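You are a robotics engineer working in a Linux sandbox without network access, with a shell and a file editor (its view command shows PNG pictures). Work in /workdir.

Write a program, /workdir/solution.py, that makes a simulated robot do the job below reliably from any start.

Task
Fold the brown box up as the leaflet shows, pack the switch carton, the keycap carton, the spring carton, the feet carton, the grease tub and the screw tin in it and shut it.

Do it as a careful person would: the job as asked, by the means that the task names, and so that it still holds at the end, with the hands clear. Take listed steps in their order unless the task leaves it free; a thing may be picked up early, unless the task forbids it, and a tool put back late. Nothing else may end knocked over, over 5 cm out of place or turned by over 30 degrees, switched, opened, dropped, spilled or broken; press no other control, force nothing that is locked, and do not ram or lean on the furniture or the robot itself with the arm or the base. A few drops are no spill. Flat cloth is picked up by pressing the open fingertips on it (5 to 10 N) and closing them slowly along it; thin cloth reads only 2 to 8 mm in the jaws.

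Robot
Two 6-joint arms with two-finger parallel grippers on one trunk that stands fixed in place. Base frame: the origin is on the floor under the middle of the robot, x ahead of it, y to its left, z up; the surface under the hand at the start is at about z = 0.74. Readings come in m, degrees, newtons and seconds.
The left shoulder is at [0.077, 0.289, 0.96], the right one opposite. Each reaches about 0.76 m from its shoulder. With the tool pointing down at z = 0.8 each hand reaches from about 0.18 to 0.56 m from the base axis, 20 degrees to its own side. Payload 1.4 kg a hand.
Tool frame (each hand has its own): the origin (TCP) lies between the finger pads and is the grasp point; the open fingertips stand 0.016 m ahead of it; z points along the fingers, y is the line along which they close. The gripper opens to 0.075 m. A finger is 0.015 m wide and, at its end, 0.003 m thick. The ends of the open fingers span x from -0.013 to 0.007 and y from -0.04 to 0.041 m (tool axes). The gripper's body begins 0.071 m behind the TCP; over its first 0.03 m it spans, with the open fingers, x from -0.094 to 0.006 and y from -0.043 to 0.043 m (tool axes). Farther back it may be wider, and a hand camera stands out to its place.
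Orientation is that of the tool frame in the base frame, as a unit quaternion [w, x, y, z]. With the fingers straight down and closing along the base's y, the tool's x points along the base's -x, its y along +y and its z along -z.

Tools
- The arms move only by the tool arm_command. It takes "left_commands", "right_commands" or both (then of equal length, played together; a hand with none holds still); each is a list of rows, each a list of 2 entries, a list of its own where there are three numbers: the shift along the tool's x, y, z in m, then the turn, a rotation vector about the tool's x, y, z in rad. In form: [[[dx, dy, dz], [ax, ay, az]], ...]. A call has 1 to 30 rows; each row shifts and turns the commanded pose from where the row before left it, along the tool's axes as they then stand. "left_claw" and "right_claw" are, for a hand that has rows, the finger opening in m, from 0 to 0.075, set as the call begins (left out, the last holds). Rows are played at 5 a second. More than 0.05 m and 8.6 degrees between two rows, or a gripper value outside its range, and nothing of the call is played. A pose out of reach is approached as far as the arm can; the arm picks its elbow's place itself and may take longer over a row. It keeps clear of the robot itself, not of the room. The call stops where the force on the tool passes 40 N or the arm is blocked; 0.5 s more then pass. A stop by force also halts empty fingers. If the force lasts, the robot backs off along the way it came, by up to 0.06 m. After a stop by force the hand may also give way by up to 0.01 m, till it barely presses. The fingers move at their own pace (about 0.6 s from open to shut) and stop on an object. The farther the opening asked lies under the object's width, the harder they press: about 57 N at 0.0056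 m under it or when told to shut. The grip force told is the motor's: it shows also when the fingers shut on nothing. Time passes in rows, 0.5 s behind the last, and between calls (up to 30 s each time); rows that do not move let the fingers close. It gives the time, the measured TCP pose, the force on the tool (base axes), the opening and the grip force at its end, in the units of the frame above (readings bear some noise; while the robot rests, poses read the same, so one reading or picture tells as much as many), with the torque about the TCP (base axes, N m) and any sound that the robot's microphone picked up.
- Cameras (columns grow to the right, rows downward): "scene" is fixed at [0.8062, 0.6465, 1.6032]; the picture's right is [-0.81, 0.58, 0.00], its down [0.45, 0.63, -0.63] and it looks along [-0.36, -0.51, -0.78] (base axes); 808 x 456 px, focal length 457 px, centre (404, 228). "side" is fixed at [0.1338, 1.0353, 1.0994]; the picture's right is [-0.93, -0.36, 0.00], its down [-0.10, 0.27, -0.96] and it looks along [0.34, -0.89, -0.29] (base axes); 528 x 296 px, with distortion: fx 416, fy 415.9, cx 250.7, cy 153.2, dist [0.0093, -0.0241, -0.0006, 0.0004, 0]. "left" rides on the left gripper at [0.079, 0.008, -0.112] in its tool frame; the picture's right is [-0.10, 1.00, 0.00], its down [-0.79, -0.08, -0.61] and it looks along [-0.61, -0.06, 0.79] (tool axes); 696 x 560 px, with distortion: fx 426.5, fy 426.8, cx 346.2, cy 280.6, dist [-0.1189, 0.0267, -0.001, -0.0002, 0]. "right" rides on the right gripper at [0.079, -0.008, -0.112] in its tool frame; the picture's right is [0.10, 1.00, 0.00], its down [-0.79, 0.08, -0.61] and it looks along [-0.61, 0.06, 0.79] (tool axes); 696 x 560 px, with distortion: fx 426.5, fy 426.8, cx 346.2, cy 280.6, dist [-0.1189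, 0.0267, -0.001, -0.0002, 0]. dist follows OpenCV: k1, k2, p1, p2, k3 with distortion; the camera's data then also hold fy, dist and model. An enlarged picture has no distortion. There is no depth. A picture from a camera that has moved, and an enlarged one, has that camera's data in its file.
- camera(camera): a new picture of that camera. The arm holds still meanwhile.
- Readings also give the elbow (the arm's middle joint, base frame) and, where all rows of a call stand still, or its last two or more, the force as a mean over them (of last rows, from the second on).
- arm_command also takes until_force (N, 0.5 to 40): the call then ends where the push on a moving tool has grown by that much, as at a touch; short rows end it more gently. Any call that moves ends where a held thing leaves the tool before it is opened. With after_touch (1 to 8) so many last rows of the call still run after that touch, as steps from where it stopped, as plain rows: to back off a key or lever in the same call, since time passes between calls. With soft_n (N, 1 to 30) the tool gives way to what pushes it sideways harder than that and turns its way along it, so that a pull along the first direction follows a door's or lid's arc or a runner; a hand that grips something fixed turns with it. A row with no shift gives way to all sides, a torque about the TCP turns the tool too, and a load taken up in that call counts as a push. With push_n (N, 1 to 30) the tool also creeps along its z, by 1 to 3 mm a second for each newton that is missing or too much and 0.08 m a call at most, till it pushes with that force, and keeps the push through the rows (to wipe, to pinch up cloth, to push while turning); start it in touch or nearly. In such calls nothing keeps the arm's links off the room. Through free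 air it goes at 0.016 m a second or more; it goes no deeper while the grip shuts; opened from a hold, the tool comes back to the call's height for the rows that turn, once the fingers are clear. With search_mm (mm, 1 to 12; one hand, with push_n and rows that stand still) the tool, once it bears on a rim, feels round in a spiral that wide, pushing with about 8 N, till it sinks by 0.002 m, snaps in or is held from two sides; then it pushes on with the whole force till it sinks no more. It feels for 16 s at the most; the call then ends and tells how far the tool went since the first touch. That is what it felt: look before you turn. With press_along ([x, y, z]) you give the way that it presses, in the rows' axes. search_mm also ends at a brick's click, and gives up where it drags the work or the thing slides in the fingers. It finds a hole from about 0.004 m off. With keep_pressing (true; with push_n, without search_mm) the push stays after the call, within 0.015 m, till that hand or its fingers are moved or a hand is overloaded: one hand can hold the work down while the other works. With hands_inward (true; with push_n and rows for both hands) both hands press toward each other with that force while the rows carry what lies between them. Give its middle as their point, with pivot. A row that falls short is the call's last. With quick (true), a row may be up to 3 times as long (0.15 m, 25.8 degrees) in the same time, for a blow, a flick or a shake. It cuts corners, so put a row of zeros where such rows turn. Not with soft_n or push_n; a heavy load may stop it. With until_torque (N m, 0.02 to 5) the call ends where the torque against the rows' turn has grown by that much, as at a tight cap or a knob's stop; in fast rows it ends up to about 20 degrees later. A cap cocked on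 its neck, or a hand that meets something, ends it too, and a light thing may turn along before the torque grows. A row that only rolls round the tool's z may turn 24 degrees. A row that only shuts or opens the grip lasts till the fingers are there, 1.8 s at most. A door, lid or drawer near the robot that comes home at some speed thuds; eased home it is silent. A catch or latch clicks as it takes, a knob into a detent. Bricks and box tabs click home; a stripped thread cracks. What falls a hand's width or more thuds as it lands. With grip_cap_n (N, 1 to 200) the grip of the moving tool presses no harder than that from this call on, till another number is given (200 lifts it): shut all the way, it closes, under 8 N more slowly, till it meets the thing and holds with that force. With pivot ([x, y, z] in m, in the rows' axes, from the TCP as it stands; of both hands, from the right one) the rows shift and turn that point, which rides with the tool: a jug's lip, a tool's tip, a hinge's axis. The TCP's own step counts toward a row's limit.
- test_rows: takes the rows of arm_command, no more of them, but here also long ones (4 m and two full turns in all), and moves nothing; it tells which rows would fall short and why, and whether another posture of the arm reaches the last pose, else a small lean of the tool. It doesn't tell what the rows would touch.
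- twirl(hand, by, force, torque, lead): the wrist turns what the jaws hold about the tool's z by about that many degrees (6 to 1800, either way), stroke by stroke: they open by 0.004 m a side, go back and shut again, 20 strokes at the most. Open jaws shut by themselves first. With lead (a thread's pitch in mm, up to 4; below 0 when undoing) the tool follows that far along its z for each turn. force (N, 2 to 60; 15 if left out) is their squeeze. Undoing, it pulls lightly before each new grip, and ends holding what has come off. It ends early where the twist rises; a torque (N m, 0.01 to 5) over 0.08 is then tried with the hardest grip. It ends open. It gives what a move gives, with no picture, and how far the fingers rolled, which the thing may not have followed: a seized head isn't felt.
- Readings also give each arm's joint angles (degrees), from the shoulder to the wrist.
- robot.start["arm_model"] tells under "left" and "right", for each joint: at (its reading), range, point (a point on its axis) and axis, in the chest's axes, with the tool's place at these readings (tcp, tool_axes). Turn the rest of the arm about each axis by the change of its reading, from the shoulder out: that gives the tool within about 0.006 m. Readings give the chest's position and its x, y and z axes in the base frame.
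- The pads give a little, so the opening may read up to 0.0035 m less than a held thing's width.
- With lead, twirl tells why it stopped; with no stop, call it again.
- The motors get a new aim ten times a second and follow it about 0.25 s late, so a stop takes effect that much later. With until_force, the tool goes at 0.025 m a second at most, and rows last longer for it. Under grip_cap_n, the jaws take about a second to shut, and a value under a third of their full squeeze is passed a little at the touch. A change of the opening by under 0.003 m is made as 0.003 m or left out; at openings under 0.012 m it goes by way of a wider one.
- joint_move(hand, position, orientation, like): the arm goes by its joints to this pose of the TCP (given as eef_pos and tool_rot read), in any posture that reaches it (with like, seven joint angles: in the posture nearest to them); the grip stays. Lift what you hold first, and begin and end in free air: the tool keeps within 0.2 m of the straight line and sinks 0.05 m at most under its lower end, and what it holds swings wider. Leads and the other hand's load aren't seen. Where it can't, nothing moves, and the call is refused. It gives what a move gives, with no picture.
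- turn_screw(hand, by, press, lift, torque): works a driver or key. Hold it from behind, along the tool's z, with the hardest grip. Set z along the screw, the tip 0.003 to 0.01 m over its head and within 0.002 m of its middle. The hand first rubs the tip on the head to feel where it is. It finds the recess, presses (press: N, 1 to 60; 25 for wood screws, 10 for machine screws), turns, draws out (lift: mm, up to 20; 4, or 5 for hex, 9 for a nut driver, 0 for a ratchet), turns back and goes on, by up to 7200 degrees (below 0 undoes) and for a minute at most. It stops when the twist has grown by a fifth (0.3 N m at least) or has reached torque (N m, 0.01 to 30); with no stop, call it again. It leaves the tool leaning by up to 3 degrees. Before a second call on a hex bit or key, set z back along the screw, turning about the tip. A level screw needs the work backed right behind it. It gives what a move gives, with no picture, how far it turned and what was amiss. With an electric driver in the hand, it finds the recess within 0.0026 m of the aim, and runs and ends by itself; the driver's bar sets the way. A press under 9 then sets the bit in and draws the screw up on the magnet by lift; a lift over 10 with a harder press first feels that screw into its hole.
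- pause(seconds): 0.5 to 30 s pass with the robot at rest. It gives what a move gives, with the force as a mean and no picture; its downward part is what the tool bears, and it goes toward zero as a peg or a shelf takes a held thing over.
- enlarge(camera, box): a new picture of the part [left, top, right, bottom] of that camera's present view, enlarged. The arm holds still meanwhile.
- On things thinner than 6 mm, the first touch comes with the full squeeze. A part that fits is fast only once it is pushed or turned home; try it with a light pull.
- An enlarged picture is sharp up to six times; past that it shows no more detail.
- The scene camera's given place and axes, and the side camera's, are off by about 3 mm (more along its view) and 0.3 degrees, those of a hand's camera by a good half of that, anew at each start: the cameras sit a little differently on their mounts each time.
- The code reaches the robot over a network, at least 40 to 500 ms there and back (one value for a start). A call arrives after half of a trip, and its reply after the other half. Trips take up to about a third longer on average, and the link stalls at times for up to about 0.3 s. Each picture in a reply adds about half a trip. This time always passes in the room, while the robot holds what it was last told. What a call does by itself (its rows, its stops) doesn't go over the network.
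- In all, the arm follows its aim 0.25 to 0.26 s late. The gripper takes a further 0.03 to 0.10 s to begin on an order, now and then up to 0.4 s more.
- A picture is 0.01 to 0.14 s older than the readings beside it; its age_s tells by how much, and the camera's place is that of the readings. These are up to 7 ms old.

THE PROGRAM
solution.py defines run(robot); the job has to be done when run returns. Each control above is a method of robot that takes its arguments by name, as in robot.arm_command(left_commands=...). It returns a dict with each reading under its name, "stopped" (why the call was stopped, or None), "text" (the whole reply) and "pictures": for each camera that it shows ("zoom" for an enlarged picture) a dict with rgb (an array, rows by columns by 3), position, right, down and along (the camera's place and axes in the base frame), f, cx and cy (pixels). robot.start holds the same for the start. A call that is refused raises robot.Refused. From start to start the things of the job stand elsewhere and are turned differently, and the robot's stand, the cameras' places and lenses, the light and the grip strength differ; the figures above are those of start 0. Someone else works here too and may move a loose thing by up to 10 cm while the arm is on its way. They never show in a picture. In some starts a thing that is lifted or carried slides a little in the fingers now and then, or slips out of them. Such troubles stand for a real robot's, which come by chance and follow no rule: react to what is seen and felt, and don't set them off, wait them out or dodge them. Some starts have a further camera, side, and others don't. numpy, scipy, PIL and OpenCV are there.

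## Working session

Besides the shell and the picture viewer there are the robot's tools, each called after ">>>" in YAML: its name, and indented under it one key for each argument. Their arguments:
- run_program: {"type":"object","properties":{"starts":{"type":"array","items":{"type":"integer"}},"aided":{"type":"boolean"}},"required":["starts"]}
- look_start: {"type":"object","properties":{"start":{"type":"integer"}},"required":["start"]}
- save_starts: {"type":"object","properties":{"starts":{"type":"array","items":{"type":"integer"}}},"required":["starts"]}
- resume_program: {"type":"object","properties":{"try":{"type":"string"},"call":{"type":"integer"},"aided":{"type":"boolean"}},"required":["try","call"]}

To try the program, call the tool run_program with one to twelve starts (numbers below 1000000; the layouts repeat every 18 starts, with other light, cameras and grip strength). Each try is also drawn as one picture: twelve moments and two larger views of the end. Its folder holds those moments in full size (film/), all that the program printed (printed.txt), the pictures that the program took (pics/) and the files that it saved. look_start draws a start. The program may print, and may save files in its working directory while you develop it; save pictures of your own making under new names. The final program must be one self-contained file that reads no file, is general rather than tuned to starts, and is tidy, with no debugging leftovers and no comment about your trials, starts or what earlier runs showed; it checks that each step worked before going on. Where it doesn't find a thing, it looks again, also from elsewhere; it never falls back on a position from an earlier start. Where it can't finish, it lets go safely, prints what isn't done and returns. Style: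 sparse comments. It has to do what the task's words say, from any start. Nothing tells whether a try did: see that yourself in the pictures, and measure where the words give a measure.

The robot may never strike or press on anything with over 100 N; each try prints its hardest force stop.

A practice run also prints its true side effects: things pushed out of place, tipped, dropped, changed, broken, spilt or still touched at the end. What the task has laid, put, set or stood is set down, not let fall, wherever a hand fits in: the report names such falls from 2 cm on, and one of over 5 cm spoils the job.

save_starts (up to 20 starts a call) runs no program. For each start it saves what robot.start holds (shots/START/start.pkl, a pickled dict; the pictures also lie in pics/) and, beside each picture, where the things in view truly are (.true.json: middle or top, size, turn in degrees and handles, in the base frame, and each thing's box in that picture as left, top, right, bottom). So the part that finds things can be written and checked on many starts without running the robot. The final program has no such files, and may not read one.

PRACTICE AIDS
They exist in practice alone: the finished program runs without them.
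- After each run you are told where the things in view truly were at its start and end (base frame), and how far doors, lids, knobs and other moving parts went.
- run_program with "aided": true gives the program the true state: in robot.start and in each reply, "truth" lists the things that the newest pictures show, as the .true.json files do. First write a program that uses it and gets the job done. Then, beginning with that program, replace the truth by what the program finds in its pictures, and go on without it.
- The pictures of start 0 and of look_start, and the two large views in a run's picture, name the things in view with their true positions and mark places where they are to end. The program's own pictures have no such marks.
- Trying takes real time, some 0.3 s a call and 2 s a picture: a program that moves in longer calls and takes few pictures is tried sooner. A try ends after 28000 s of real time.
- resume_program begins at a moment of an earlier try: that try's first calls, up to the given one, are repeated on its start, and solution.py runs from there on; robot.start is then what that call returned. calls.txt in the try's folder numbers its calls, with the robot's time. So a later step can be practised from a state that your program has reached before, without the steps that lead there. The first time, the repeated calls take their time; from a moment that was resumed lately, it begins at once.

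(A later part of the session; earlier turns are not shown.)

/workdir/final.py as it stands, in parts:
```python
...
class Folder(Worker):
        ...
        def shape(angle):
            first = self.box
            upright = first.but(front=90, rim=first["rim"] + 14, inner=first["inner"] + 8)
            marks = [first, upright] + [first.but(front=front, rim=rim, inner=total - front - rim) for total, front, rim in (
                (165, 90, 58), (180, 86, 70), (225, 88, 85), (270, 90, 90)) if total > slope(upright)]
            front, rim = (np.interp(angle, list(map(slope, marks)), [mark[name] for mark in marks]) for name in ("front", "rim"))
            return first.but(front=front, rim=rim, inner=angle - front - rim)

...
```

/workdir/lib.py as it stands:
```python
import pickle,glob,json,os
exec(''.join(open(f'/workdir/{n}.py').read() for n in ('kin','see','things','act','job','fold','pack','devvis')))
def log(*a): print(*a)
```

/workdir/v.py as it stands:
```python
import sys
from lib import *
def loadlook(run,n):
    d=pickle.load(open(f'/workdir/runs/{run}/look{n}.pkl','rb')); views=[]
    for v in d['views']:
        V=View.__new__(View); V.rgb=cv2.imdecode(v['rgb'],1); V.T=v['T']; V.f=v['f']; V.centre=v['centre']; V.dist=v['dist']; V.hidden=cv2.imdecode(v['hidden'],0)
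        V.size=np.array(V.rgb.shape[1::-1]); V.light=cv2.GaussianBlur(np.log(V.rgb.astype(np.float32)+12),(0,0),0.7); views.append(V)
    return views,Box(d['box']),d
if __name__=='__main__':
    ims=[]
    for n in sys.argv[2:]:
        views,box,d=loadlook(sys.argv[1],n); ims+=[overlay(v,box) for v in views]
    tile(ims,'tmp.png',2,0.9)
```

View /workdir/runs/088_start47/film.png

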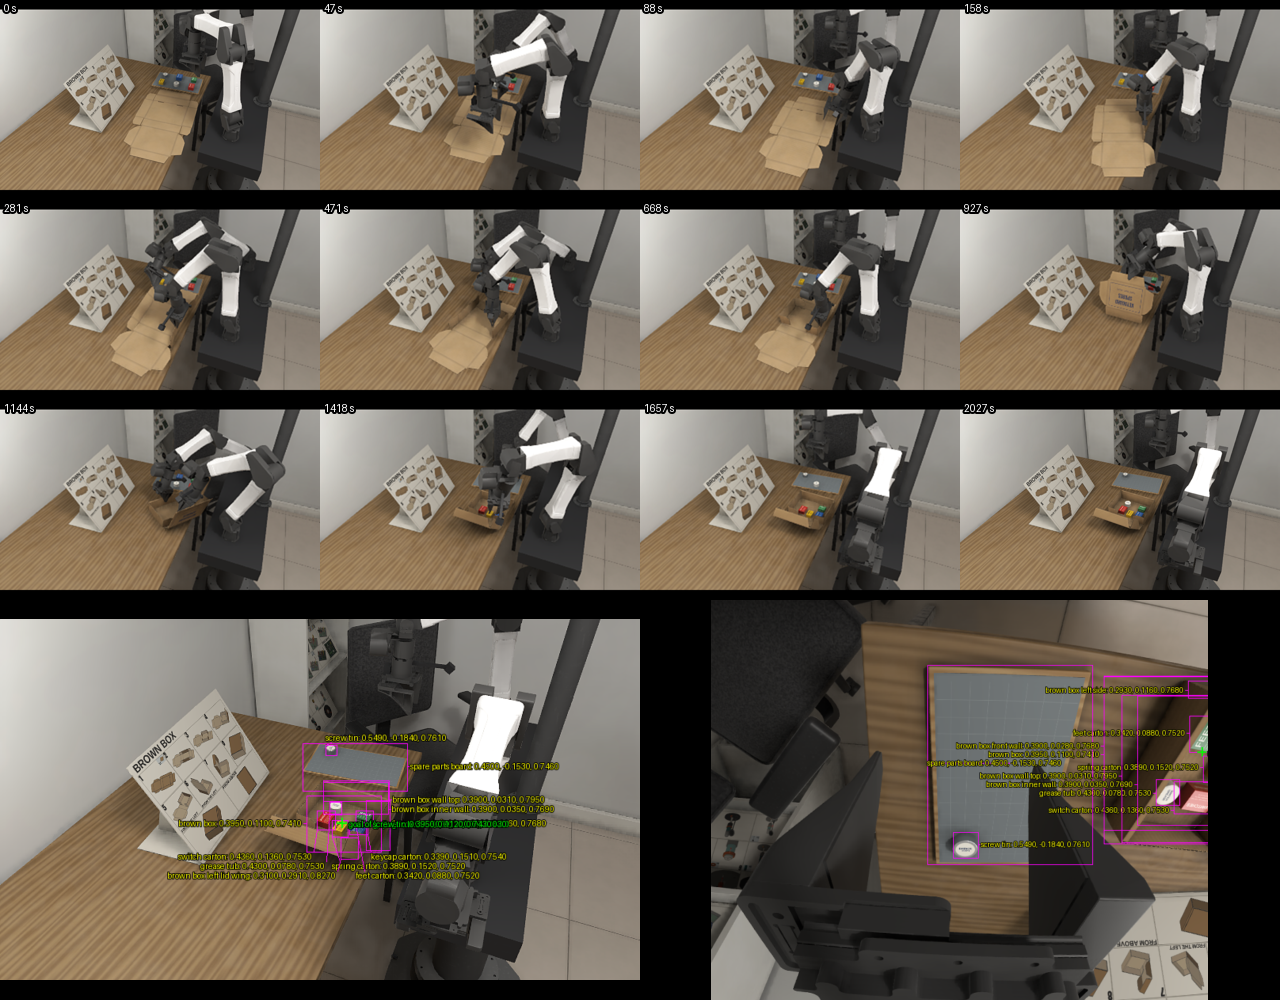

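```bash
cd /workdir && sed -n 1,175p pack.py; ls runs/088_start47/ runs/088_start47/pics | tail -30
```

```text
# ---------------------------------------------------------------- packing

BERTHS = {"switch carton": (46, 36), "keycap carton": (-56, 36), "spring carton": (-5, 42),
          "feet carton": (-56, -28), "grease tub": (50, -28), "screw tin": (-2, -26)}


def gripping(thing, turn, lean, lift=0.0):
    """The pose that holds a thing by its sides, turned and leaning that far."""
    low = max(0.003, thing.size[2] - 0.02) + 0.008 * math.sin(math.radians(lean))
    return at(1000 * (thing.middle + EZ * (low + lift - thing.size[2] / 2)), thing.T[:3, :3] @ rot(EZ, turn) @ leaning(lean, 0, 90))


def inside(thing, margin=0.0):
    """Whether a thing, given in the box's frame, keeps clear of where the wings and the tuck go."""
    half = thing.size / 2 if thing.round else np.abs(thing.T[:3, :3]) @ thing.size / 2
    (x, y, _), (dx, dy, _) = thing.middle, half + margin
    return abs(x) + dx < 0.088 and y - dy > -0.06 and y + dy < 0.08


class Job(Folder):
    def note(self, thing):
        own = thing.at(inv(self.box.frame) @ thing.T)
        self.forget(thing.name)
        if inside(own):
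            self.packed[thing.name] = own
        else:
            self.loose[thing.name] = thing

    def forget(self, name):
        self.loose.pop(name, None)
        self.packed.pop(name, None)

    def known(self):
        return {name: thing.at(self.box.frame @ thing.T) for name, thing in self.packed.items()} | self.loose

    def stocktake(self):
        """Looks, from one place after another, for the things whose place isn't known."""
        arm = self.right
        places = [((400, -130, 950), 0, 0), ((380, 30, 930), 10, 45), ((460, -170, 920), 15, 20), None,
                  ((330, -280, 950), 0, -20), ((300, -60, 950), 0, 30), ((480, -30, 930), 25, 35), ((420, 110, 950), 20, 50)]
        for place in places:
            missing = [name for name in SIZES if name not in self.known()]
            if not missing:
                return
            T = self.home(arm) if place is None else at(place[0], leaning(place[1], place[2], place[2] + 90))
            if self.gap(arm, arm.joints(T), OPEN) < 0.01:
                continue
            self.travel(arm, T, OPEN)
            view = self.rig.picture("right") if place else self.rig.picture("scene", np.array([0.46, -0.05, TABLE]), 0.5)
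            for name in missing:
                found = [thing for thing in find_things(view, name)
                         if all(np.linalg.norm(thing.middle - other.middle) > 0.024 for other in self.known().values())]
                if name == ROUND[0] and ROUND[1] in missing:
                    found = sorted(found[:2], key=lambda thing: shine(view, thing)) if len(found) > 1 else []
                elif name == ROUND[1] and ROUND[0] not in self.known():
                    found = []
                if found:
                    self.note(found[0])
            keep(self, view)

    def spot(self, name, near):
        """Finds a thing anew with the hand's camera, near where it was."""
        view = self.rig.picture("right")
        found = sorted(find_things(view, name, near), key=lambda thing: np.linalg.norm(thing.middle - near))
        self.forget(name)
        if found:
            self.note(found[0])
        keep(self, view, name)
        return bool(found)

    def berth(self, thing, turn, lean, within=200):
        """A place in the box's frame for a thing held that way, within so many mm of its own berth."""
        arm, options, points = self.right, [], next(thing.edges()) * [1, 1, 0]
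        for spot in itertools.product(range(-62, 63, 6), range(-36, 57, 6)):
            off = {name: math.dist(spot, middle) for name, middle in BERTHS.items()}
            for yaw in range(0, 360, 30 if thing.round else 90) if off[thing.name] < within else ():
                own = thing.at(pose([*np.divide(spot, 1000), (CARD + thing.size[2]) / 2], rot(EZ, yaw - turn)))
                room = min([0.02] + [other.gap(apply(own.T, points)) for other in self.packed.values()])
                if inside(own, 0.006) and room > 0.005:
                    placed = own.at(self.box.frame @ own.T)
                    options.append((1.5 * min(off[thing.name], 25 + min(off.values())) + 1200 * (0.02 - room), arm, own,
                                    [(gripping(placed, turn, lean, lift), thing.width(turn) + 0.008, self.box) for lift in (0, 0.035, 0.08)]))
        return self.choose(options, ("table", "base", thing.name), f"a place for the {thing.name}")[1]

    def grip_for(self, thing):
        """How to take a thing so that it can also be set into the box: turn, lean, opening."""
        arm = self.right
        for within, lean, axis in itertools.product((11, 19, 200), (15, 25, 30, 5, 35, 42), (0,) if thing.round else (0, 90)):
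            width = thing.size[1 - axis // 90]
            options = [(300 * (0.024 - more) + 5 * np.linalg.norm(rotvec(arm.goal[:3, :3].T @ gripping(thing, turn, lean)[:3, :3])),
                        arm, (turn, lean, width + more), [(gripping(thing, turn, lean, lift), width + more, self.box) for lift in (0, 0.07)])
                       for turn in range(axis, 360, 15 if thing.round else 180) for more in (0.024, 0.012)]
            try:
                way = self.choose(options, ("table", "board", "base", thing.name), f"the {thing.name}")[1]
                self.berth(thing, *way[:2], within)
                return way
            except NoWay:
                continue
        raise NoWay(f"no hand gets at the {thing.name}")

    def take(self, name):
        """Lifts a thing by its sides; gives where it stood and how it is held, or None if it isn't where it was."""
        rig, arm = self.rig, self.right
        arm.contact, arm.fix = TIP, np.eye(4)
        for _ in range(4):
            thing = self.loose[name]
            turn, lean, opening = self.grip_for(thing)
            self.travel(arm, gripping(thing, turn, lean, 0.07), opening)
            if not self.spot(name, thing.middle) or name in self.packed:
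                return None
            seen = self.loose[name]
            turn += min((0,) if seen.round else (0, 180), key=lambda by: -np.trace(gripping(seen, turn + by, lean)[:3, :3].T @ arm.goal[:3, :3]))
            if np.linalg.norm(seen.middle - thing.middle) < 0.012 and (seen.size == thing.size).all() and \
                    np.linalg.norm(rotvec(gripping(seen, turn, lean)[:3, :3].T @ arm.goal[:3, :3])) < 0.25:
                break
        else:
            raise Trouble(f"the {name} isn't seen clearly")
        self.forget(name)
        rig.move(arm, gripping(seen, turn, lean, 0.03), step=0.015)
        rig.settle(arm, 0.0015)
        rig.move(arm, gripping(seen, turn, lean), step=0.008)
        if arm.miss[2] > 0.002:
            rig.move(arm, shifted(arm.goal, -min(arm.miss[2], 0.008) * EZ), step=0.004)
        rig.grip(arm, 0.0, 7, grip_cap_n=20)
        state(self, arm)
        if abs(arm.opening - seen.width(turn)) > 0.006:
            raise Trouble(f"the {name} was missed")
        arm.load = apply(inv(gripping(seen, turn, lean)) @ seen.T, block(*np.outer(seen.size, (-0.5, 0, 0.5))))
        rig.move(arm, gripping(seen, turn, lean, 0.012), gripping(seen, turn, lean, 0.06), step=0.01)
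        return seen, turn, lean

    def set_down(self, thing, turn, lean):
        rig, arm = self.rig, self.right
        self.travel(arm, gripping(thing, turn, lean, 0.08))
        if arm.opening < 0.012:
            arm.load = arm.load[:0]
            raise Trouble(f"the {thing.name} has slipped out of the fingers")
        rig.move(arm, gripping(thing, turn, lean, 0.03), step=0.015)
        rig.settle(arm, 0.0015, 2)
        rig.move(arm, gripping(thing, turn, lean, 0.008), gripping(thing, turn, lean, -0.002), step=0.005)
        state(self, arm)
        rig.grip(arm, min(arm.opening + 0.009, OPEN), 3)
        arm.load = arm.load[:0]
        rig.move(arm, gripping(thing, turn, lean, 0.025), step=0.008)
        rig.move(arm, gripping(thing, turn, lean, 0.08), step=0.015)
        rig.grip(arm, OPEN)
        self.spot(thing.name, thing.middle)

    def stow(self, thing, turn, lean):
        """Sets a lifted thing down in the box or, failing that, back where it stood."""
        arm = self.right

        def berth():
            own = self.berth(thing, turn, lean)
            self.travel(arm, gripping(own.at(self.box.frame @ own.T), turn, lean, 0.08))
            before = self.box
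            self.look(arm)
            own = self.berth(thing, turn, lean) if apart(before, self.box) > 0.01 else own
            return own.at(self.box.frame @ own.T)

        for attempt in range(4):
            try:
                return self.set_down(berth() if attempt < 2 else thing, turn, lean)
            except Trouble as trouble:
                log('TROUBLE stow', trouble)
                if attempt == 3 or not len(arm.load):
                    raise
                print(f"Trouble setting the {thing.name} down: {trouble}.")

    def pack(self, name):
        self.unhand()
        for _ in range(4):
            self.bring("packing", 0.025)
964_zoom.json
964_zoom.png
966_right.json
966_right.png
974_zoom.json
974_zoom.png
976_right.json
976_right.png
978_right.json
978_right.png
980_right.json
980_right.png
982_zoom.json
982_zoom.png
985_right.json
985_right.png
987_right.json
987_right.png
989_right.json
989_right.png
991_right.json
991_right.png
993_right.json
993_right.png
995_right.json
995_right.png
997_right.json
997_right.png
999_right.json
999_right.png
```

```bash
cd /workdir && sed -n 172,264p pack.py; cat things.py; cat runs/088_start47/calls.txt | cut -c1-110 | awk 'NR>770' | grep -n -i "camera\|enlarge" | head -50
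```

```text
    def pack(self, name):
        self.unhand()
        for _ in range(4):
            self.bring("packing", 0.025)
            self.stocktake()
            self.stock = BOARD + 0.002
            if name in self.packed:
                return
            if name not in self.loose:
                raise Trouble(f"the {name} is nowhere to be seen")
            try:
                held = self.take(name)
            except NoWay:
                own = self.loose[name].at(inv(self.box.frame) @ self.loose[name].T)
                if (np.abs(own.middle[:2]) > (0.1, 0.07)).any():
                    raise
                self.packed[name] = own
                del self.loose[name]
                return
            if held:
                self.stow(*held)
        raise Trouble(f"the {name} doesn't get into the box")

    # ------------------------------------------------------------ the whole job

    def lay_down(self, arm):
        """Lowers what a hand carries till it meets whatever lies below."""
        if arm.adrift:
            self.rig.swing(arm, arm.now)
        while arm.miss[2] < 0.004 and apply(arm.goal, arm.load)[:, 2].min() > TABLE:
            self.rig.move(arm, shifted(arm.goal, -0.005 * EZ))

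    def let_go(self):
        """Opens both hands and takes them out of the way; the one that holds the box down lowers it and goes last."""
        rig = self.rig
        if list(self.holds) == [self.right] and "front" not in self.locked:
            # An inner wall that springs back would clamp the fingers, and the box would rise with them.
            with contextlib.suppress(Trouble):
                self.weigh(self.left, [("lid", x, 160) for x in (0, -50, 50)], 9)
        if len(self.right.load):
            with contextlib.suppress(Trouble):
                self.lay_down(self.right)
        last = self.weight or next(iter(self.holds), self.left)
        arms = (self.other(last), last)
        self.box = self.box.but({name: 90 for name in NAMES[1:] if self.box[name] > 110})
        for arm in arms:
            if arm is last and arm in self.holds and abs(self.box["roll"]) > 5 and not arm.adrift:
                with contextlib.suppress(Trouble):
                    self.steer([arm], self.box.but(z=0, roll=0, pitch=0), degrees=2)
            self.holds.pop(arm, None)
            arm.load = arm.load[:0]
            with contextlib.suppress(Trouble):
                rig.press(arm, 0 * EZ, 4)
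                rig.grip(arm, min(arm.opening + 0.02, OPEN), grip_cap_n=200)
            with contextlib.suppress(Trouble):
                if arm.adrift:
                    rig.swing(arm, arm.now)
                if self.gap(arm, arm.q, arm.claw) < 0.025 or arm.now[2, 3] < TABLE + 0.06:
                    self.withdraw(arm)
        self.box, self.weight = self.box.but(z=0, roll=0, pitch=0), None
        for arm in arms + arms[:1]:
            with contextlib.suppress(Trouble):
                self.rest(arm)

    def work(self):
        ears, lid = [name for name in NAMES if name.endswith("ear")], ["back", "lid", "tuck"]
        steps = [("finding the blank", self.survey, []), ("raising the sides", self.sides, ["near", "far"]),
                 ("folding the ears in", self.ears, ears), ("making the front wall", self.wall, ["near", "front", "rim", "inner"]),
                 ("raising the lid", self.back, lid), ("folding the wings", self.wings, lid + ["near wing", "far wing"]),
                 ("folding the tuck", self.tuck, lid)]
        steps += [(f"packing the {name}", functools.partial(self.pack, name), []) for name in SIZES]
        steps += [("shutting the box", self.shut, lid)]
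        for i, (what, step, creases) in enumerate(steps):
            if i < self.first: continue  # dev
            for self.attempt in range(6):
                try:
                    if self.attempt and i:
                        spreads = {name: 4 if name in ("rim", "inner", "lid") else LOST for name in creases if name not in self.locked}
                        self.look(*[self.left, self.right] * bool(spreads), afar=True, **spreads)
                    step()
                    break
                except Exception as trouble:
                    print(f"Trouble {what}: {trouble}.")
                    if not isinstance(trouble, Trouble): log(__import__('traceback').format_exc()[-900:])  # dev
                    log('TROUBLE', what, trouble); snap(self, 'trouble', size=0.5); state(self, self.left); state(self, self.right)
                    if STRICT: raise  # dev
                    self.let_go()
            else:
                print("Not done: " + ", ".join(step[0] for step in steps[i:]) + ".")
                return
            self.first = i + 1; save(self, str(i))  # dev
            if i == self.last: return  # dev
        print("The box is folded, packed and shut.")


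# ---------------------------------------------------------------- the things to pack

SIZES = {"switch carton": (46, 34, 20), "keycap carton": (44, 36, 22), "spring carton": (40, 28, 18),
         "feet carton": (38, 32, 18), "grease tub": (34, 34, 20), "screw tin": (36, 36, 18)}
ROUND = ("grease tub", "screw tin")
RING = np.array([rot(EZ, degrees) @ EX for degrees in range(0, 360, 10)])
BOARD = 0.012
PITCH = 0.002
GROUND = np.stack(np.meshgrid(np.arange(0.25, 0.68, PITCH), np.arange(-0.45, 0.32, PITCH), [TABLE + 0.024], indexing="ij"), -1)[:, :, 0]


class Thing:
    def __init__(self, name, T, size=None, score=0.0):
        self.name, self.T, self.score = name, T, score
        self.size = np.array(SIZES[name]) / 1000 if size is None else size

    @property
    def middle(self):
        return self.T[:3, 3]

    @property
    def top(self):
        return self.middle + EZ * self.size[2] / 2

    @property
    def round(self):
        return self.size[0] == self.size[1]

    def width(self, turn):
        """How wide it is in a hand that is turned that far from its length."""
        return self.size[1 if self.round else 1 - turn % 180 // 90]

    def at(self, T):
        return Thing(self.name, T, self.size, self.score)

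    def gap(self, points):
        p = apply(inv(self.T), points)
        out = np.c_[np.hypot(p[:, 0], p[:, 1]), np.abs(p[:, 2])] - self.size[1:] / 2 if self.round else np.abs(p) - self.size / 2
        return (np.linalg.norm(np.maximum(out, 0), axis=1) + np.minimum(out.max(1), 0)).min()

    def edges(self):
        """Samples of the edges in its own frame: point, direction, and the normals of both faces that meet there."""
        half, out = self.size / 2, []
        if self.round:
            out = [(d * half[0] + EZ * half[2], np.cross(EZ, d), EZ, -EZ) for d in RING]
        else:
            for a, b in itertools.product((EX, -EX, EY, -EY), (EY, -EY, EZ, -EZ)):
                along = np.cross(a, b)
                if along.any() and not (b[1] and a[1]):
                    n = round(abs(along @ self.size) / 0.004)
                    out += [((a + b + along * (2 * k + 1 - n) / n) * half, along, a, b) for k in range(n)]
        return map(np.array, zip(*out))


def tint(light, name):
    """About 1 where a picture has the thing's colour and 0 round it; for the round ones, how white it is."""
    r, g, b = np.moveaxis(light, -1, 0)
    return {"switch carton": (r - g - 0.8 * np.abs(g - b)) / 0.6, "keycap carton": (b - r - 0.15) / 0.5,
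            "spring carton": (2 * g - b - r - 0.15 - 2 * np.maximum(g - r, 0)) / 0.55,
            "feet carton": (g - np.maximum(r, b)) / 0.25}.get(name, light.min(-1) / 0.6)


def patches(view, name):
    """The middles of patches on the table that have the thing's colour and about its size."""
    uv = view.pixels(GROUND)
    shown, colour = view.shows(uv), tint(view.sample(view.light, uv), name)
    if name in ROUND:
        filled = np.where(shown, colour, np.median(colour[shown]) if shown.any() else 0)
        colour = colour - cv2.medianBlur((25 * filled).astype(np.uint8), 35) / 25
    mask = cv2.morphologyEx(((colour > 0.5) & shown).astype(np.uint8), cv2.MORPH_CLOSE, np.ones((3, 3)))
    _, _, stats, middles = cv2.connectedComponentsWithStats(cv2.morphologyEx(mask, cv2.MORPH_OPEN, np.ones((2, 2))))
    area = stats[:, 4] * (1000 * PITCH) ** 2
    return [GROUND[0, 0] + PITCH * np.r_[middles[i][::-1], 0] for i in np.argsort(-area)
            if i and 130 < area[i] < 3600 and stats[i, 2:4].max() * PITCH < 0.1][:6]


def circle(view, middle, radius):
    uv = view.pixels(middle + radius * RING)
    return view.sample(view.light, uv[:, None])[:, 0][view.shows(uv) | ~view.shows(uv).any()]


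def footing(view, middle):
    """The height of what a thing stands on: the board's mat is grey, the table and the card are brown."""
    light = circle(view, middle - 0.018 * EZ, 0.036)
    return TABLE + (BOARD if np.mean(light[:, 0] - light[:, 2] < 0.24) > 0.4 else CARD / 2)


def outline_scores(view, maps, thing, shifts):
    """How well the thing's edges show, for each shift of it."""
    points, along, first, second = thing.edges()
    R, points = thing.T[:3, :3], apply(thing.T, points)
    faces = np.array([((view.T[:3, 3] - points) * (normal @ R.T)).sum(1) > 0 for normal in (first, second)])
    points, along, outer = points[faces.any(0)], along[faces.any(0)] @ R.T, ~faces.all(0)[faces.any(0)]
    uv = view.pixels(points)
    tangent = view.pixels(points + 0.001 * along) - uv
    out = np.c_[-tangent[:, 1], tangent[:, 0]]
    out *= np.sign((out * (uv - view.pixels(thing.top if thing.round else thing.middle))).sum(1))[:, None]
    uv = view.pixels(points + shifts[:, None])
    score = map_score(view, maps[0], uv[:, outer], out[outer]) + map_score(view, maps[1], uv, out)
    top = view.pixels(apply(thing.T, block((-0.42, 0.42), (-0.42, 0, 0.42), (0.5,)) * thing.size) + shifts[:, None])
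    coloured = np.where(view.shows(top), tint(view.sample(view.light, top), thing.name) > 0.4, 1).mean(1)
    return score / (view.shows(uv).sum(1) + 0.3 * len(points)) * (0.5 + 0.5 * coloured)


def find_things(view, name, near=None):
    """Where the picture shows things of this look, the clearest first; with near, only within 0.05 m of there."""
    middles = [m for m in patches(view, name) if near is None or np.linalg.norm((m - near)[:2]) < 0.05]
    if not middles:
        return []
    blur = 0.001 * view.f[0] / np.linalg.norm(middles[0] - view.T[:3, 3])
    grey = edge_maps(view, blur)
    maps = edge_maps(view, blur, 0.6 * tint(view.light, name)), 0.7 * np.maximum(grey, np.roll(grey, 6, 0))
    shifts = np.array([(a, b, 0) for a in np.arange(-0.021, 0.022, 0.0015) for b in np.arange(-0.021, 0.022, 0.0015)])
    upright = np.array(SIZES[name]) / 1000
    shapes = [(upright, 1), (upright * [0.8, 0.8, 1], 1) if name in ROUND else (upright[[1, 2, 0]], 0.75), (upright[[0, 2, 1]], 0.75)]
    found = []
    for middle in middles:
        foot, best = footing(view, middle), Thing(name, pose(middle))
        for size, weight in shapes:
            for yaw in [0] if size[0] == size[1] else range(0, 180, 5) if best.score < 0.9 * weight else []:
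                thing = Thing(name, pose([*middle[:2], foot + size[2] / 2], rot(EZ, yaw)), size)
                scores = weight * outline_scores(view, maps, thing, shifts)
                if scores.max() > best.score:
                    best = Thing(name, shifted(thing.T, shifts[scores.argmax()]), None if thing.round else size, scores.max())
        if name in ROUND:
            inside, outside = (circle(view, best.top, radius).min(1) for radius in (0.009, 0.03))
            best.score *= np.clip((np.percentile(inside, 60) - np.percentile(outside, 75)) / 0.25, 0, 1)
        found.append(best)
    return sorted((thing for thing in found if thing.score > (0.72 if name in ROUND else 0.42)), key=lambda thing: -thing.score)


def shine(view, thing):
    """How much a round thing's rim differs from its label: little for the tub, much for the tin."""
    rim, label = (circle(view, thing.top, radius).mean(1) for radius in (0.0155, 0.011))
    return np.median(np.abs(rim - np.percentile(label, 70)))
1:771 1634.9 s camera
3:773 1639.4 s camera
5:775 1643.9 s camera
7:777 1649.1 s enlarge
9:779 1653.9 s camera
11:781 1656.8 s camera
13:783 1661.2 s camera
15:785 1665.7 s camera
17:787 1670.2 s enlarge
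19:789 1675.1 s camera
21:791 1678.0 s camera
23:793 1682.4 s camera
25:795 1687.0 s camera
27:797 1692.0 s enlarge
29:799 1696.7 s camera
31:801 1699.6 s camera
33:803 1703.6 s camera
35:805 1708.2 s camera
37:807 1712.8 s enlarge
39:809 1717.4 s camera
47:817 1728.5 s enlarge
49:819 1732.1 s camera
51:821 1736.5 s camera
53:823 1741.0 s camera
55:825 1745.8 s enlarge
57:827 1750.4 s camera
59:829 1753.3 s camera
61:831 1757.0 s camera
63:833 1761.6 s camera
65:835 1766.4 s enlarge
67:837 1771.0 s camera
69:839 1774.0 s camera
71:841 1778.4 s camera
73:843 1783.0 s camera
75:845 1787.5 s enlarge
77:847 1792.2 s camera
79:849 1795.0 s camera
81:851 1799.5 s camera
83:853 1804.1 s camera
85:855 1809.0 s enlarge
87:857 1813.5 s camera
95:865 1824.4 s enlarge
97:867 1828.0 s camera
99:869 1832.4 s camera
101:871 1837.0 s camera
103:873 1841.8 s enlarge
105:875 1846.4 s camera
107:877 1849.3 s camera
109:879 1853.8 s camera
111:881 1858.3 s camera
```

```bash
cd /workdir && sed -n '725,812p' runs/088_start47/calls.txt | cut -c1-100 | awk '{printf "%s | ", $0} END {print ""}'; ls runs/088_start47/pics | grep png | tail -110 | tr '\n' ' '; cat sh.py | head -30
```

```text
725 1542.4 s camera | 726 1546.8 s arm_command | 727 1547.0 s camera | 728 1551.8 s arm_command | 729 1551.9 s enlarge | 730 1556.5 s arm_command | 731 1556.7 s camera | 732 1559.4 s arm_command | 733 1559.5 s camera | 734 1563.5 s arm_command | 735 1563.6 s camera | 736 1568.1 s arm_command | 737 1568.2 s camera | 738 1572.5 s arm_command | 739 1572.7 s enlarge | 740 1577.2 s arm_command | 741 1577.4 s camera | 742 1580.1 s arm_command | 743 1580.4 s camera | 744 1584.2 s arm_command | 745 1584.3 s camera | 746 1588.8 s arm_command | 747 1589.0 s camera | 748 1593.5 s arm_command | 749 1593.7 s enlarge | 750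 1598.2 s arm_command | 751 1598.4 s camera | 752 1601.1 s arm_command | 753 1601.3 s camera | 754 1605.5 s arm_command | 755 1605.7 s camera | 756 1610.2 s arm_command | 757 1610.4 s camera | 758 1615.2 s arm_command | 759 1615.3 s enlarge | 760 1619.8 s arm_command | 761 1620.0 s camera | 762 1621.5 s arm_command | 763 1623.0 s arm_command | 764 1624.5 s arm_command | 765 1625.9 s arm_command | 766 1628.8 s arm_command | 767 1630.0 s arm_command | 768 1631.2 s arm_command | 769 1631.3 s enlarge | 770 1634.8 s arm_command | 771 1634.9 s camera | 772 1639.2 s arm_command | 773 1639.4 s camera | 774 1643.7 s arm_command | 775 1643.9 s camera | 776 1648.8 s arm_command | 777 1649.1 s enlarge | 778 1653.7 s arm_command | 779 1653.9 s camera | 780 1656.7 s arm_command | 781 1656.8 s camera | 782 1661.0 s arm_command | 783 1661.2 s camera | 784 1665.5 s arm_command | 785 1665.7 s camera | 786 1670.0 s arm_command | 787 1670.2 s enlarge | 788 1674.8 s arm_command | 789 1675.1 s camera | 790 1677.8 s arm_command | 791 1678.0 s camera | 792 1682.2 s arm_command | 793 1682.4 s camera | 794 1686.8 s arm_command | 795 1687.0 s camera | 796 1691.9 s arm_command | 797 1692.0 s enlarge | 798 1696.5 s arm_command | 799 1696.7 s camera | 800 1699.4 s arm_command | 801 1699.6 s camera | 802 1703.4 s arm_command | 803 1703.6 s camera | 804 1708.1 s arm_command | 805 1708.2 s camera | 806 1712.7 s arm_command | 807 1712.8 s enlarge | 808 1717.2 s arm_command | 809 1717.4 s camera | 810 1719.0 s arm_command | 811 1720.4 s arm_command | 812 1721.9 s arm_command | 
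744_zoom.png 746_right.png 748_right.png 750_right.png 752_right.png 754_right.png 756_right.png 759_zoom.png 761_right.png 763_right.png 765_right.png 767_right.png 769_right.png 778_zoom.png 780_right.png 782_right.png 784_right.png 786_zoom.png 788_right.png 790_right.png 792_right.png 794_right.png 797_zoom.png 799_right.png 801_right.png 803_right.png 805_right.png 807_zoom.png 809_right.png 811_right.png 813_right.png 815_right.png 817_zoom.png 819_right.png 827_zoom.png 829_right.png 831_right.png 833_right.png 835_zoom.png 837_right.png 840_right.png 842_right.png 844_right.png 846_zoom.png 848_right.png 850_right.png 852_right.png 854_right.png 856_zoom.png 858_right.png 860_right.png 862_right.png 864_right.png 866_zoom.png 868_right.png 876_zoom.png 878_right.png 880_right.png 882_right.png 885_zoom.png 887_right.png 889_right.png 891_right.png 893_right.png 895_zoom.png 897_right.png 899_right.png 901_right.png 903_right.png 905_zoom.png 907_right.png 909_right.png 911_right.png 913_right.png 915_zoom.png 917_right.png 925_zoom.png 927_right.png 929_right.png 931_right.png 934_zoom.png 936_right.png 938_right.png 940_right.png 942_right.png 944_zoom.png 946_right.png 948_right.png 950_right.png 952_right.png 954_zoom.png 956_right.png 958_right.png 960_right.png 962_right.png 964_zoom.png 966_right.png 974_zoom.png 976_right.png 978_right.png 980_right.png 982_zoom.png 985_right.png 987_right.png 989_right.png 991_right.png 993_right.png 995_right.png 997_right.png 999_right.png import sys,cv2,numpy as np
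# sh.py RUN:N ... -> tmp.png ; env W width, C cols, Z crop fraction
import os
W=int(os.environ.get('W',500));C=int(os.environ.get('C',3));Z=float(os.environ.get('Z',1))
ims=[]
for a in sys.argv[1:]:
    r,ns=a.split(':')
    for n in ns.split(','):
        im=cv2.imread(f'runs/{r}/shot{n}.jpg'); h,w=im.shape[:2]
        im=im[int(h*(1-Z)/2):int(h*(1+Z)/2),int(w*(1-Z)/2):int(w*(1+Z)/2)]
        im=cv2.resize(im,(W,int(W*0.564)),interpolation=cv2.INTER_AREA)
        im=np.clip(255*(im/255.)**0.7,0,255).astype(np.uint8)
        cv2.putText(im,f'{r[4:]} {n}',(3,14),0,0.5,(0,255,255)); ims.append(im)
while len(ims)%C: ims.append(ims[0]*0)
cv2.imwrite('tmp.png',np.vstack([np.hstack(ims[i:i+C]) for i in range(0,len(ims),C)]))
```

```bash
cd /workdir && cat > pp.py <<'E'
import sys,cv2,numpy as np,glob,os
# pp.py RUN n,n,... -> tmp.png of the program's own pictures
W=int(os.environ.get('W',400));C=int(os.environ.get('C',3))
ims=[]
for n in sys.argv[2].split(','):
    f=sorted(glob.glob(f'runs/{sys.argv[1]}/pics/{int(n):03d}_*.png'))[0]
    im=cv2.imread(f); h,w=im.shape[:2]; s=min(W/w,0.8*W/h)
    im=cv2.resize(im,None,fx=s,fy=s,interpolation=cv2.INTER_AREA)
    o=np.zeros((int(0.8*W)+1,W+1,3),np.uint8); o[:im.shape[0],:im.shape[1]]=im
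    cv2.putText(o,os.path.basename(f),(3,14),0,0.5,(0,255,255)); ims.append(o)
while len(ims)%C: ims.append(ims[0]*0)
cv2.imwrite('tmp.png',np.vstack([np.hstack(ims[i:i+C]) for i in range(0,len(ims),C)]))
E
ls runs/088_start47/pics | grep png | tail -135 | head -30 | tr '\n' ' '; ls runs/088_start47/pics | wc -l;  python3 pp.py 088_start47 744,746,748,750,752,754,756,759,761
```

```text
636_right.png 638_right.png 641_zoom.png 643_right.png 645_right.png 647_right.png 656_zoom.png 657_right.png 667_right.png 669_right.png 680_zoom.png 681_right.png 691_right.png 693_right.png 703_zoom.png 704_right.png 714_right.png 716_right.png 725_zoom.png 726_right.png 734_right.png 736_right.png 738_right.png 740_right.png 742_right.png 744_zoom.png 746_right.png 748_right.png 750_right.png 752_right.png 496
```

View /workdir/tmp.png

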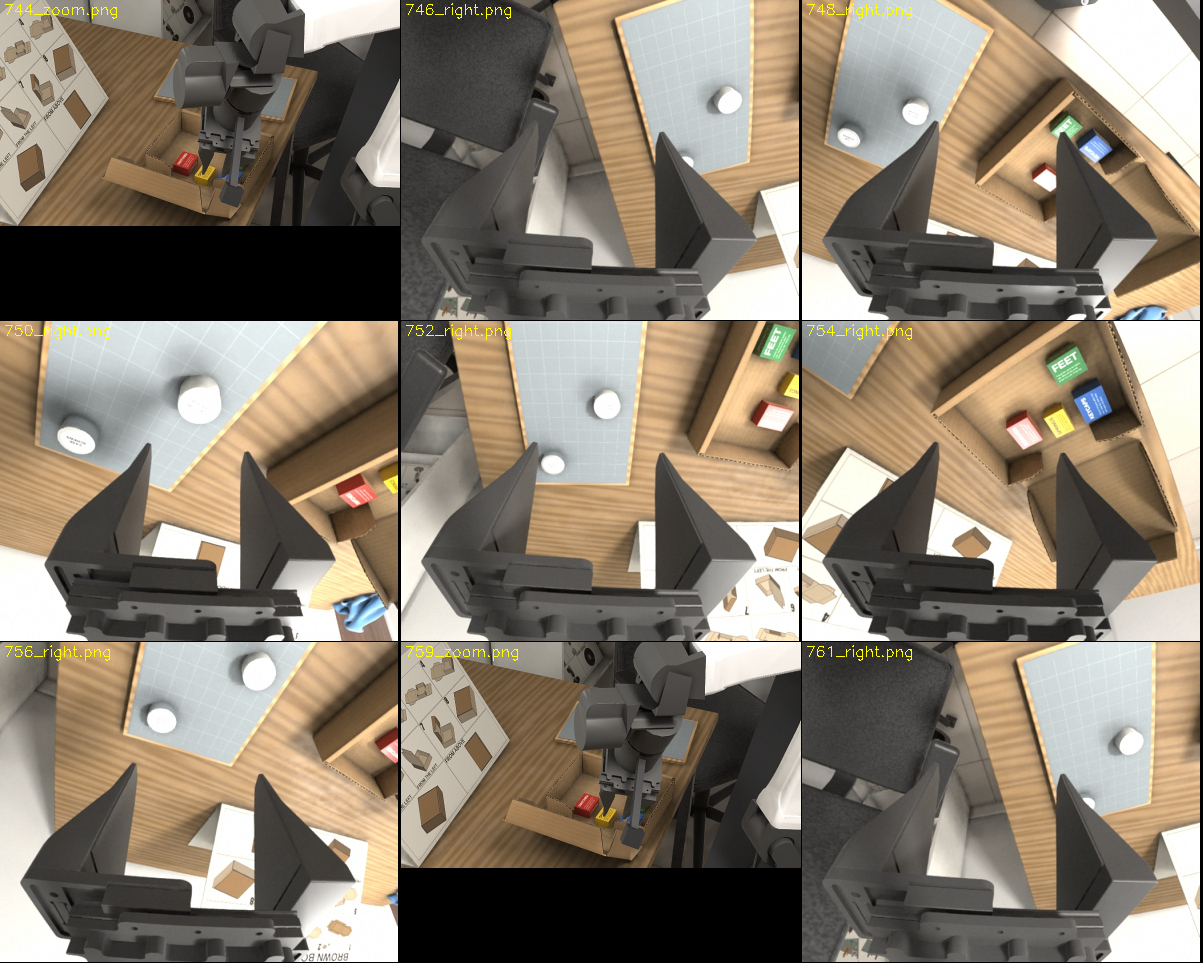

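```bash
cd /workdir && grep -n "class View" -A62 see.py; grep -n "def edge_maps" -A32 see.py; cat runs/088_start47/pics/750_right.json; grep -n "def picture" -A32 act.py; grep -n "def keep" -A14 dev.py devvis.py
```

```text
101:class View:
102-    """A picture with its camera; T is the camera's frame (right, down, along)."""
103-
104-    def __init__(self, picture, T=None):
105-        self.rgb = picture["rgb"]
106-        axes = np.column_stack([picture[k] for k in ("right", "down", "along")])
107-        self.told = pose(picture["position"], Rot.from_matrix(axes).as_matrix())
108-        self.T = self.told if T is None else T
109-        self.f = np.array([picture["f"], picture.get("fy", picture["f"])])
110-        self.centre = np.array([picture["cx"], picture["cy"]]) - 0.5
111-        self.dist = picture.get("dist")
112-        self.size = np.array(self.rgb.shape[1::-1])
113-        self.light = cv2.GaussianBlur(np.log(self.rgb.astype(np.float32) + 12), (0, 0), 0.7)
114-        self.hidden = np.zeros(self.rgb.shape[:2], np.uint8)
115-
116-    def pixels(self, points, T=None):
117-        T = self.T if T is None else T
118-        d = (np.asarray(points, float) - T[:3, 3]) @ T[:3, :3]
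119-        z = np.maximum(d[..., 2], 1e-3)
120-        x, y = d[..., 0] / z, d[..., 1] / z
121-        if self.dist is not None:
122-            k1, k2, p1, p2, k3 = self.dist
123-            r2 = np.minimum(x * x + y * y, 2.0)
124-            s = 1 + r2 * (k1 + r2 * (k2 + r2 * k3))
125-            x, y = x * s + 2 * p1 * x * y + p2 * (r2 + 2 * x * x), y * s + p1 * (r2 + 2 * y * y) + 2 * p2 * x * y
126-        return np.stack([x, y], -1) * self.f + self.centre
127-
128-    def sample(self, image, uv):
129-        uv = np.asarray(uv, np.float32)
130-        grid = uv.reshape(len(uv), -1, 2)
131-        out = cv2.remap(image, grid, None, cv2.INTER_LINEAR, borderMode=cv2.BORDER_REPLICATE)
132-        return out.reshape(uv.shape[:-1] + image.shape[2:])
133-
134-    def shows(self, uv, margin=3):
135-        inside = ((uv > margin) & (uv < self.size - 1 - margin)).all(-1)
136-        ij = np.clip(np.nan_to_num(uv), 0, self.size - 1).astype(int)
137-        return inside & (self.hidden[ij[..., 1], ij[..., 0]] == 0)
138-
139-    def hide(self, solids):
140-        for corners in solids:
141-            depth = (corners - self.T[:3, 3]) @ self.T[:3, 2]
142-            if depth.min() > 0.015:
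143-                uv = np.clip(self.pixels(corners), -3000, 3000).astype(np.int32)
144-                cv2.fillConvexPoly(self.hidden, cv2.convexHull(uv), 1)
145-
146-
147-def block(x, y, z):
148-    return np.array([(a, b, c) for a in x for b in y for c in z], float)
149-
150-
151-def hand_solids(opening, grow=0.0):
152-    """Convex parts of a hand, in its tool frame."""
153-    g, half = grow, opening / 2
154-    parts = [block((-0.094 - g, 0.008 + g), (-0.048 - g, 0.048 + g), (-0.1, -0.069 + 2 * g)),
155-             block((-0.076 - g, -0.012 + g), (-0.032 - g, 0.032 + g), (-0.21, -0.1))]
156-    for s in (-1, 1):
157-        tip, waist, root = (block((x - g, 0.007 + g), (s * (half - g), s * (half + thick + g)), (z,)) for x, thick, z in (
158-            (-0.009, 0.003, 0.016 + g), (-0.032, 0.008, -0.012), (-0.072, 0.026, -0.052)))
159-        heel = block((-0.094 - g, 0.007 + g), (s * (half - g), s * (half + 0.03 + g)), (-0.05, -0.075))
160-        parts += [np.r_[tip, waist], np.r_[waist, root], heel]
161-    return parts
162-
163-
399:def edge_maps(view, blur, grey=None):
400-    """For 12 directions, how sharply the picture darkens that way."""
401-    grey = view.light.mean(2) if grey is None else grey
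402-    gx, gy = (cv2.Sobel(grey, cv2.CV_32F, *d) / 4 for d in ((1, 0), (0, 1)))
403-    size = np.hypot(gx, gy) + 1e-6
404-    strong = np.clip((size - 0.03) / 0.12, 0, 1) * (view.hidden == 0)
405-    maps = []
406-    for a in np.radians(np.arange(0, 360, 30)):
407-        m = strong * np.clip(-(gx * math.cos(a) + gy * math.sin(a)) / size, 0, 1) ** 6
408-        k = 2 * int(blur) + 1
409-        maps.append(cv2.GaussianBlur(cv2.dilate(m.astype(np.float32), np.ones((k, k))), (0, 0), 0.5 + blur / 2))
410-    return np.array(maps)
411-
412-
413-def map_score(view, maps, uv, out):
414-    """Sum of the edge maps at pixels uv (..., n, 2) whose outward normals are out."""
415-    way = np.round(np.arctan2(out[..., 1], out[..., 0]) / math.radians(30)).astype(int) % 12
416-    ij = np.round(uv).astype(int)
417-    inside = ((ij >= 0) & (ij < view.size)).all(-1)
418-    ij = np.clip(ij, 0, view.size - 1)
419-    return (maps[way, ij[..., 1], ij[..., 0]] * inside).sum(-1)
420-
421-
422-def seek_camera(view, box, pixels=60, degrees=6):
423-    """Turns the camera to where the box's edges best meet the picture's."""
424-    index, _, _, out = seen_edges(view, box, view.T)
425-    if len(index) < 10:
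426-        return
427-    points = edge_points(box)[0][index]
428-    maps = edge_maps(view, 3)
429-    step = 4 / view.f[0]
430-    pans = np.arange(-(pixels // 4), pixels // 4 + 1) * step
431-    best = (-1, None)
{"position": [0.3456, -0.1703, 0.9288], "right": [-0.5477, 0.8363, -0.0249], "down": [0.4596, 0.3256, 0.8262], "along": [0.6991, 0.4411, -0.5628], "f": 426.5, "cx": 346.2, "cy": 280.6, "fy": 426.8, "dist": [-0.1189, 0.0267, -0.001, -0.0002, 0], "model": "radial", "age_s": 0.026}302:    def picture(self, name, around=None, size=None):
303-        """A new view; of a fixed camera enlarged to size (m) round a point, if given."""
304-        if name in self.arms:
305-            arm = self.arms[name]
306-            view = View(self.call("camera", camera=name)["pictures"][name], arm.now @ arm.mount)
307-            view.q = arm.q
308-            view.hide([apply(arm.now, part) for part in hand_solids(arm.opening, 0.002)])
309-            other = self.arms[OTHER[name]]
310-            view.hide(other.solids(other.q))
311-            return view
312-        whole = self.fixed[name]
313-        if around is None:
314-            view = View(self.call("camera", camera=name)["pictures"][name], whole.T)
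315-        else:
316-            half = 0.5 * size * whole.f[0] / np.linalg.norm(around - whole.T[:3, 3]) * whole.size / whole.size[1]
317-            half = np.minimum(half, whole.size / 2 - 1)
318-            middle = np.clip(whole.pixels(around), half, whole.size - half)
319-            reply = self.call("enlarge", camera=name, box=[int(v) for v in np.r_[middle - half, middle + half]])
320-            view = View(reply["pictures"]["zoom"])
321-            view.T = whole.T @ inv(whole.told) @ view.told
322-        for arm in self.arms.values():
323-            view.hide(arm.solids(arm.q))
324-        return view
dev.py:96:def keep(job, view, name=None):
dev.py-97-    tr = {t['name']: t for t in getattr(job.rig, 'truth', None) or []}
dev.py-98-    msg = ''
dev.py-99-    for k, t in job.known().items():
dev.py-100-        if name in (None, k):
dev.py-101-            e = (1000 * (t.middle - tr[k]['centre'])).round(0).astype(int).tolist() if k in tr else '?'
dev.py-102-            msg += f" {k[:3]} {'P' if k in job.packed else 'L'} {t.score:.2f} {e}" + (f" {(math.degrees(math.atan2(t.T[1, 0], t.T[0, 0])) - tr[k]['yaw'] + 90) % 180 - 90:.0f}" if k in tr and not t.round else '')
dev.py-103-    log('things', job.rig.calls, name or '', msg)
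dev.py-104-    v = view
dev.py-105-    pickle.dump(dict(views=[dict(rgb=cv2.imencode('.jpg', v.rgb, [1, 95])[1], T=v.T, f=v.f, centre=v.centre, dist=v.dist, hidden=cv2.imencode('.png', v.hidden)[1])], box=dict(job.box), name=name, truth=getattr(job.rig, 'truth', None)), open(f'things{job.rig.calls}.pkl', 'wb'))
dev.py-106-
dev.py-107-Job.first, Job.last, STRICT = 0, 99, False
dev.py-108-def fine(job, label):
dev.py-109-    snap(job, label, (0, -72, 30), 0.28)
dev.py-110-    t = {t['name'][10:]: t['now'] for t in getattr(job.rig, 'truth', None) or [] if 'now' in t}
```

```bash
cd /workdir && grep -l "find_things" t*.py b*.py h*.py | tr '\n' ' '; cat t64.py | head -50; ls runs | tail -40 | tr '\n' ' '; du -sh runs; df -h . | tail -1
```

```text
t23.py t64.py things.py tv.py from v import *
import lib
ims=[]
rows=[]
for run in sorted(glob.glob('runs/084*')+glob.glob('runs/080*')+glob.glob('runs/078*')):
    for l in open(run+'/log.txt'):
        m=re.match(r'things (\d+) (\w+ \w+) +\w+ ([LP]) ([\d.]+) \[(.*)\]',l)
        if m: rows.append((run,m[2],m[3],*eval(m[5])))
for run in sorted({r[0] for r in rows}):
    P=np.array([r[3:5] for r in rows if r[0]==run and r[2]=='P']); L=np.array([r[3:5] for r in rows if r[0]==run and r[2]=='L'])
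    if len(P): g=np.median(P,0); print(run,g,'P',(P-g).astype(int).tolist(),'L',(L-g).astype(int).tolist())
for n,name in ((628,'spring carton'),(608,'spring carton'),(669,'screw tin')):
    views,box,d=loadlook('084_start30',n) if 0 else (None,None,None)
    import shutil; shutil.copy(f'runs/084_start30/things{n}.pkl','runs/084_start30/look9999.pkl')
    views,box,d=loadlook('084_start30',9999); v=views[0]
    tr=[t for t in d['truth'] if t['name']==name][0]
    f=find_things(v,name,np.array(tr['centre']))
    im=v.rgb.copy()
    for t in f: draw_thing(im,v,t); print(name,t.size,t.score,t.middle-tr['centre'])
    cs,_=cv2.findContours(v.hidden,cv2.RETR_LIST,cv2.CHAIN_APPROX_SIMPLE); cv2.drawContours(im,cs,-1,(255,0,0),1)
    ims.append(im[:400])
tile(ims,'tmp.png',3,0.85)
070_start9 071_start9 072_start9 073_start0 073_start1 073_start2 073_start3 074_start0 075_start0 076_start0 077_start3 078_start4 078_start5 078_start6 078_start7 079_start4 080_start10 080_start5 080_start8 080_start9 081_start10 082_start8 083_start8 084_start29 084_start30 084_start31 084_start32 085_start33 085_start34 085_start35 085_start36 086_start33 086_start34 087_start35 087_start36 087_start37 088_start38 088_start39 088_start47 088_start49 5.6G	runs
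/dev/vda        252G  7.2G   74G   9% /
```

```bash
cd /workdir && ls shots | tr '\n' ' '; ls runs/*/things*.pkl | wc -l; grep -n "def loadlook" -A14 v.py; grep -n "def draw_thing" -A10 *.py | head -14; python3 - <<'E'
import cv2,numpy as np
ims=[]
for n,(x,y) in ((750,(345,135)),(750,(130,205)),(746,(570,175)),(756,(450,55)),(756,(280,135)),(752,(358,147))):
    im=cv2.imread(f'runs/088_start47/pics/{n}_right.png')
    y0=max(y-70,0); c=im[y0:y0+140,x-70:x+70]
    print(n,im[y,x][::-1],im[y,x-62][::-1],im[max(y-50,0),x][::-1])
    ims.append(cv2.resize(c,(400,400),interpolation=cv2.INTER_CUBIC))
cv2.imwrite('tmp.png',np.vstack([np.hstack(ims[:3]),np.hstack(ims[3:])]))
E
```

```text
0 1 10 11 12 13 14 15 16 17 2 3 4 5 6 7 8 9 264
3:def loadlook(run,n):
4-    d=pickle.load(open(f'/workdir/runs/{run}/look{n}.pkl','rb')); views=[]
5-    for v in d['views']:
6-        V=View.__new__(View); V.rgb=cv2.imdecode(v['rgb'],1); V.T=v['T']; V.f=v['f']; V.centre=v['centre']; V.dist=v['dist']; V.hidden=cv2.imdecode(v['hidden'],0)
7-        V.size=np.array(V.rgb.shape[1::-1]); V.light=cv2.GaussianBlur(np.log(V.rgb.astype(np.float32)+12),(0,0),0.7); views.append(V)
8-    return views,Box(d['box']),d
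9-if __name__=='__main__':
10-    ims=[]
11-    for n in sys.argv[2:]:
12-        views,box,d=loadlook(sys.argv[1],n); ims+=[overlay(v,box) for v in views]
13-    tile(ims,'tmp.png',2,0.9)
devvis.py:38:def draw_thing(im,view,t):
devvis.py-39-    for p in view.pixels(apply(t.T,next(t.edges()))): cv2.circle(im,(int(p[0]*16),int(p[1]*16)),12,(255,0,255) if t.score<0.6 else (0,255,255),-1,cv2.LINE_AA,4)
750 [253 252 252] [154 160 161] [171 179 177]
750 [255 255 255] [168 142 111] [101 105 103]
746 [255 255 255] [199 208 209] [203 209 211]
756 [254 254 254] [207 216 217] [179 183 185]
756 [255 255 255] [87 67 41] [175 181 182]
752 [255 255 255] [199 207 207] [204 211 213]
```

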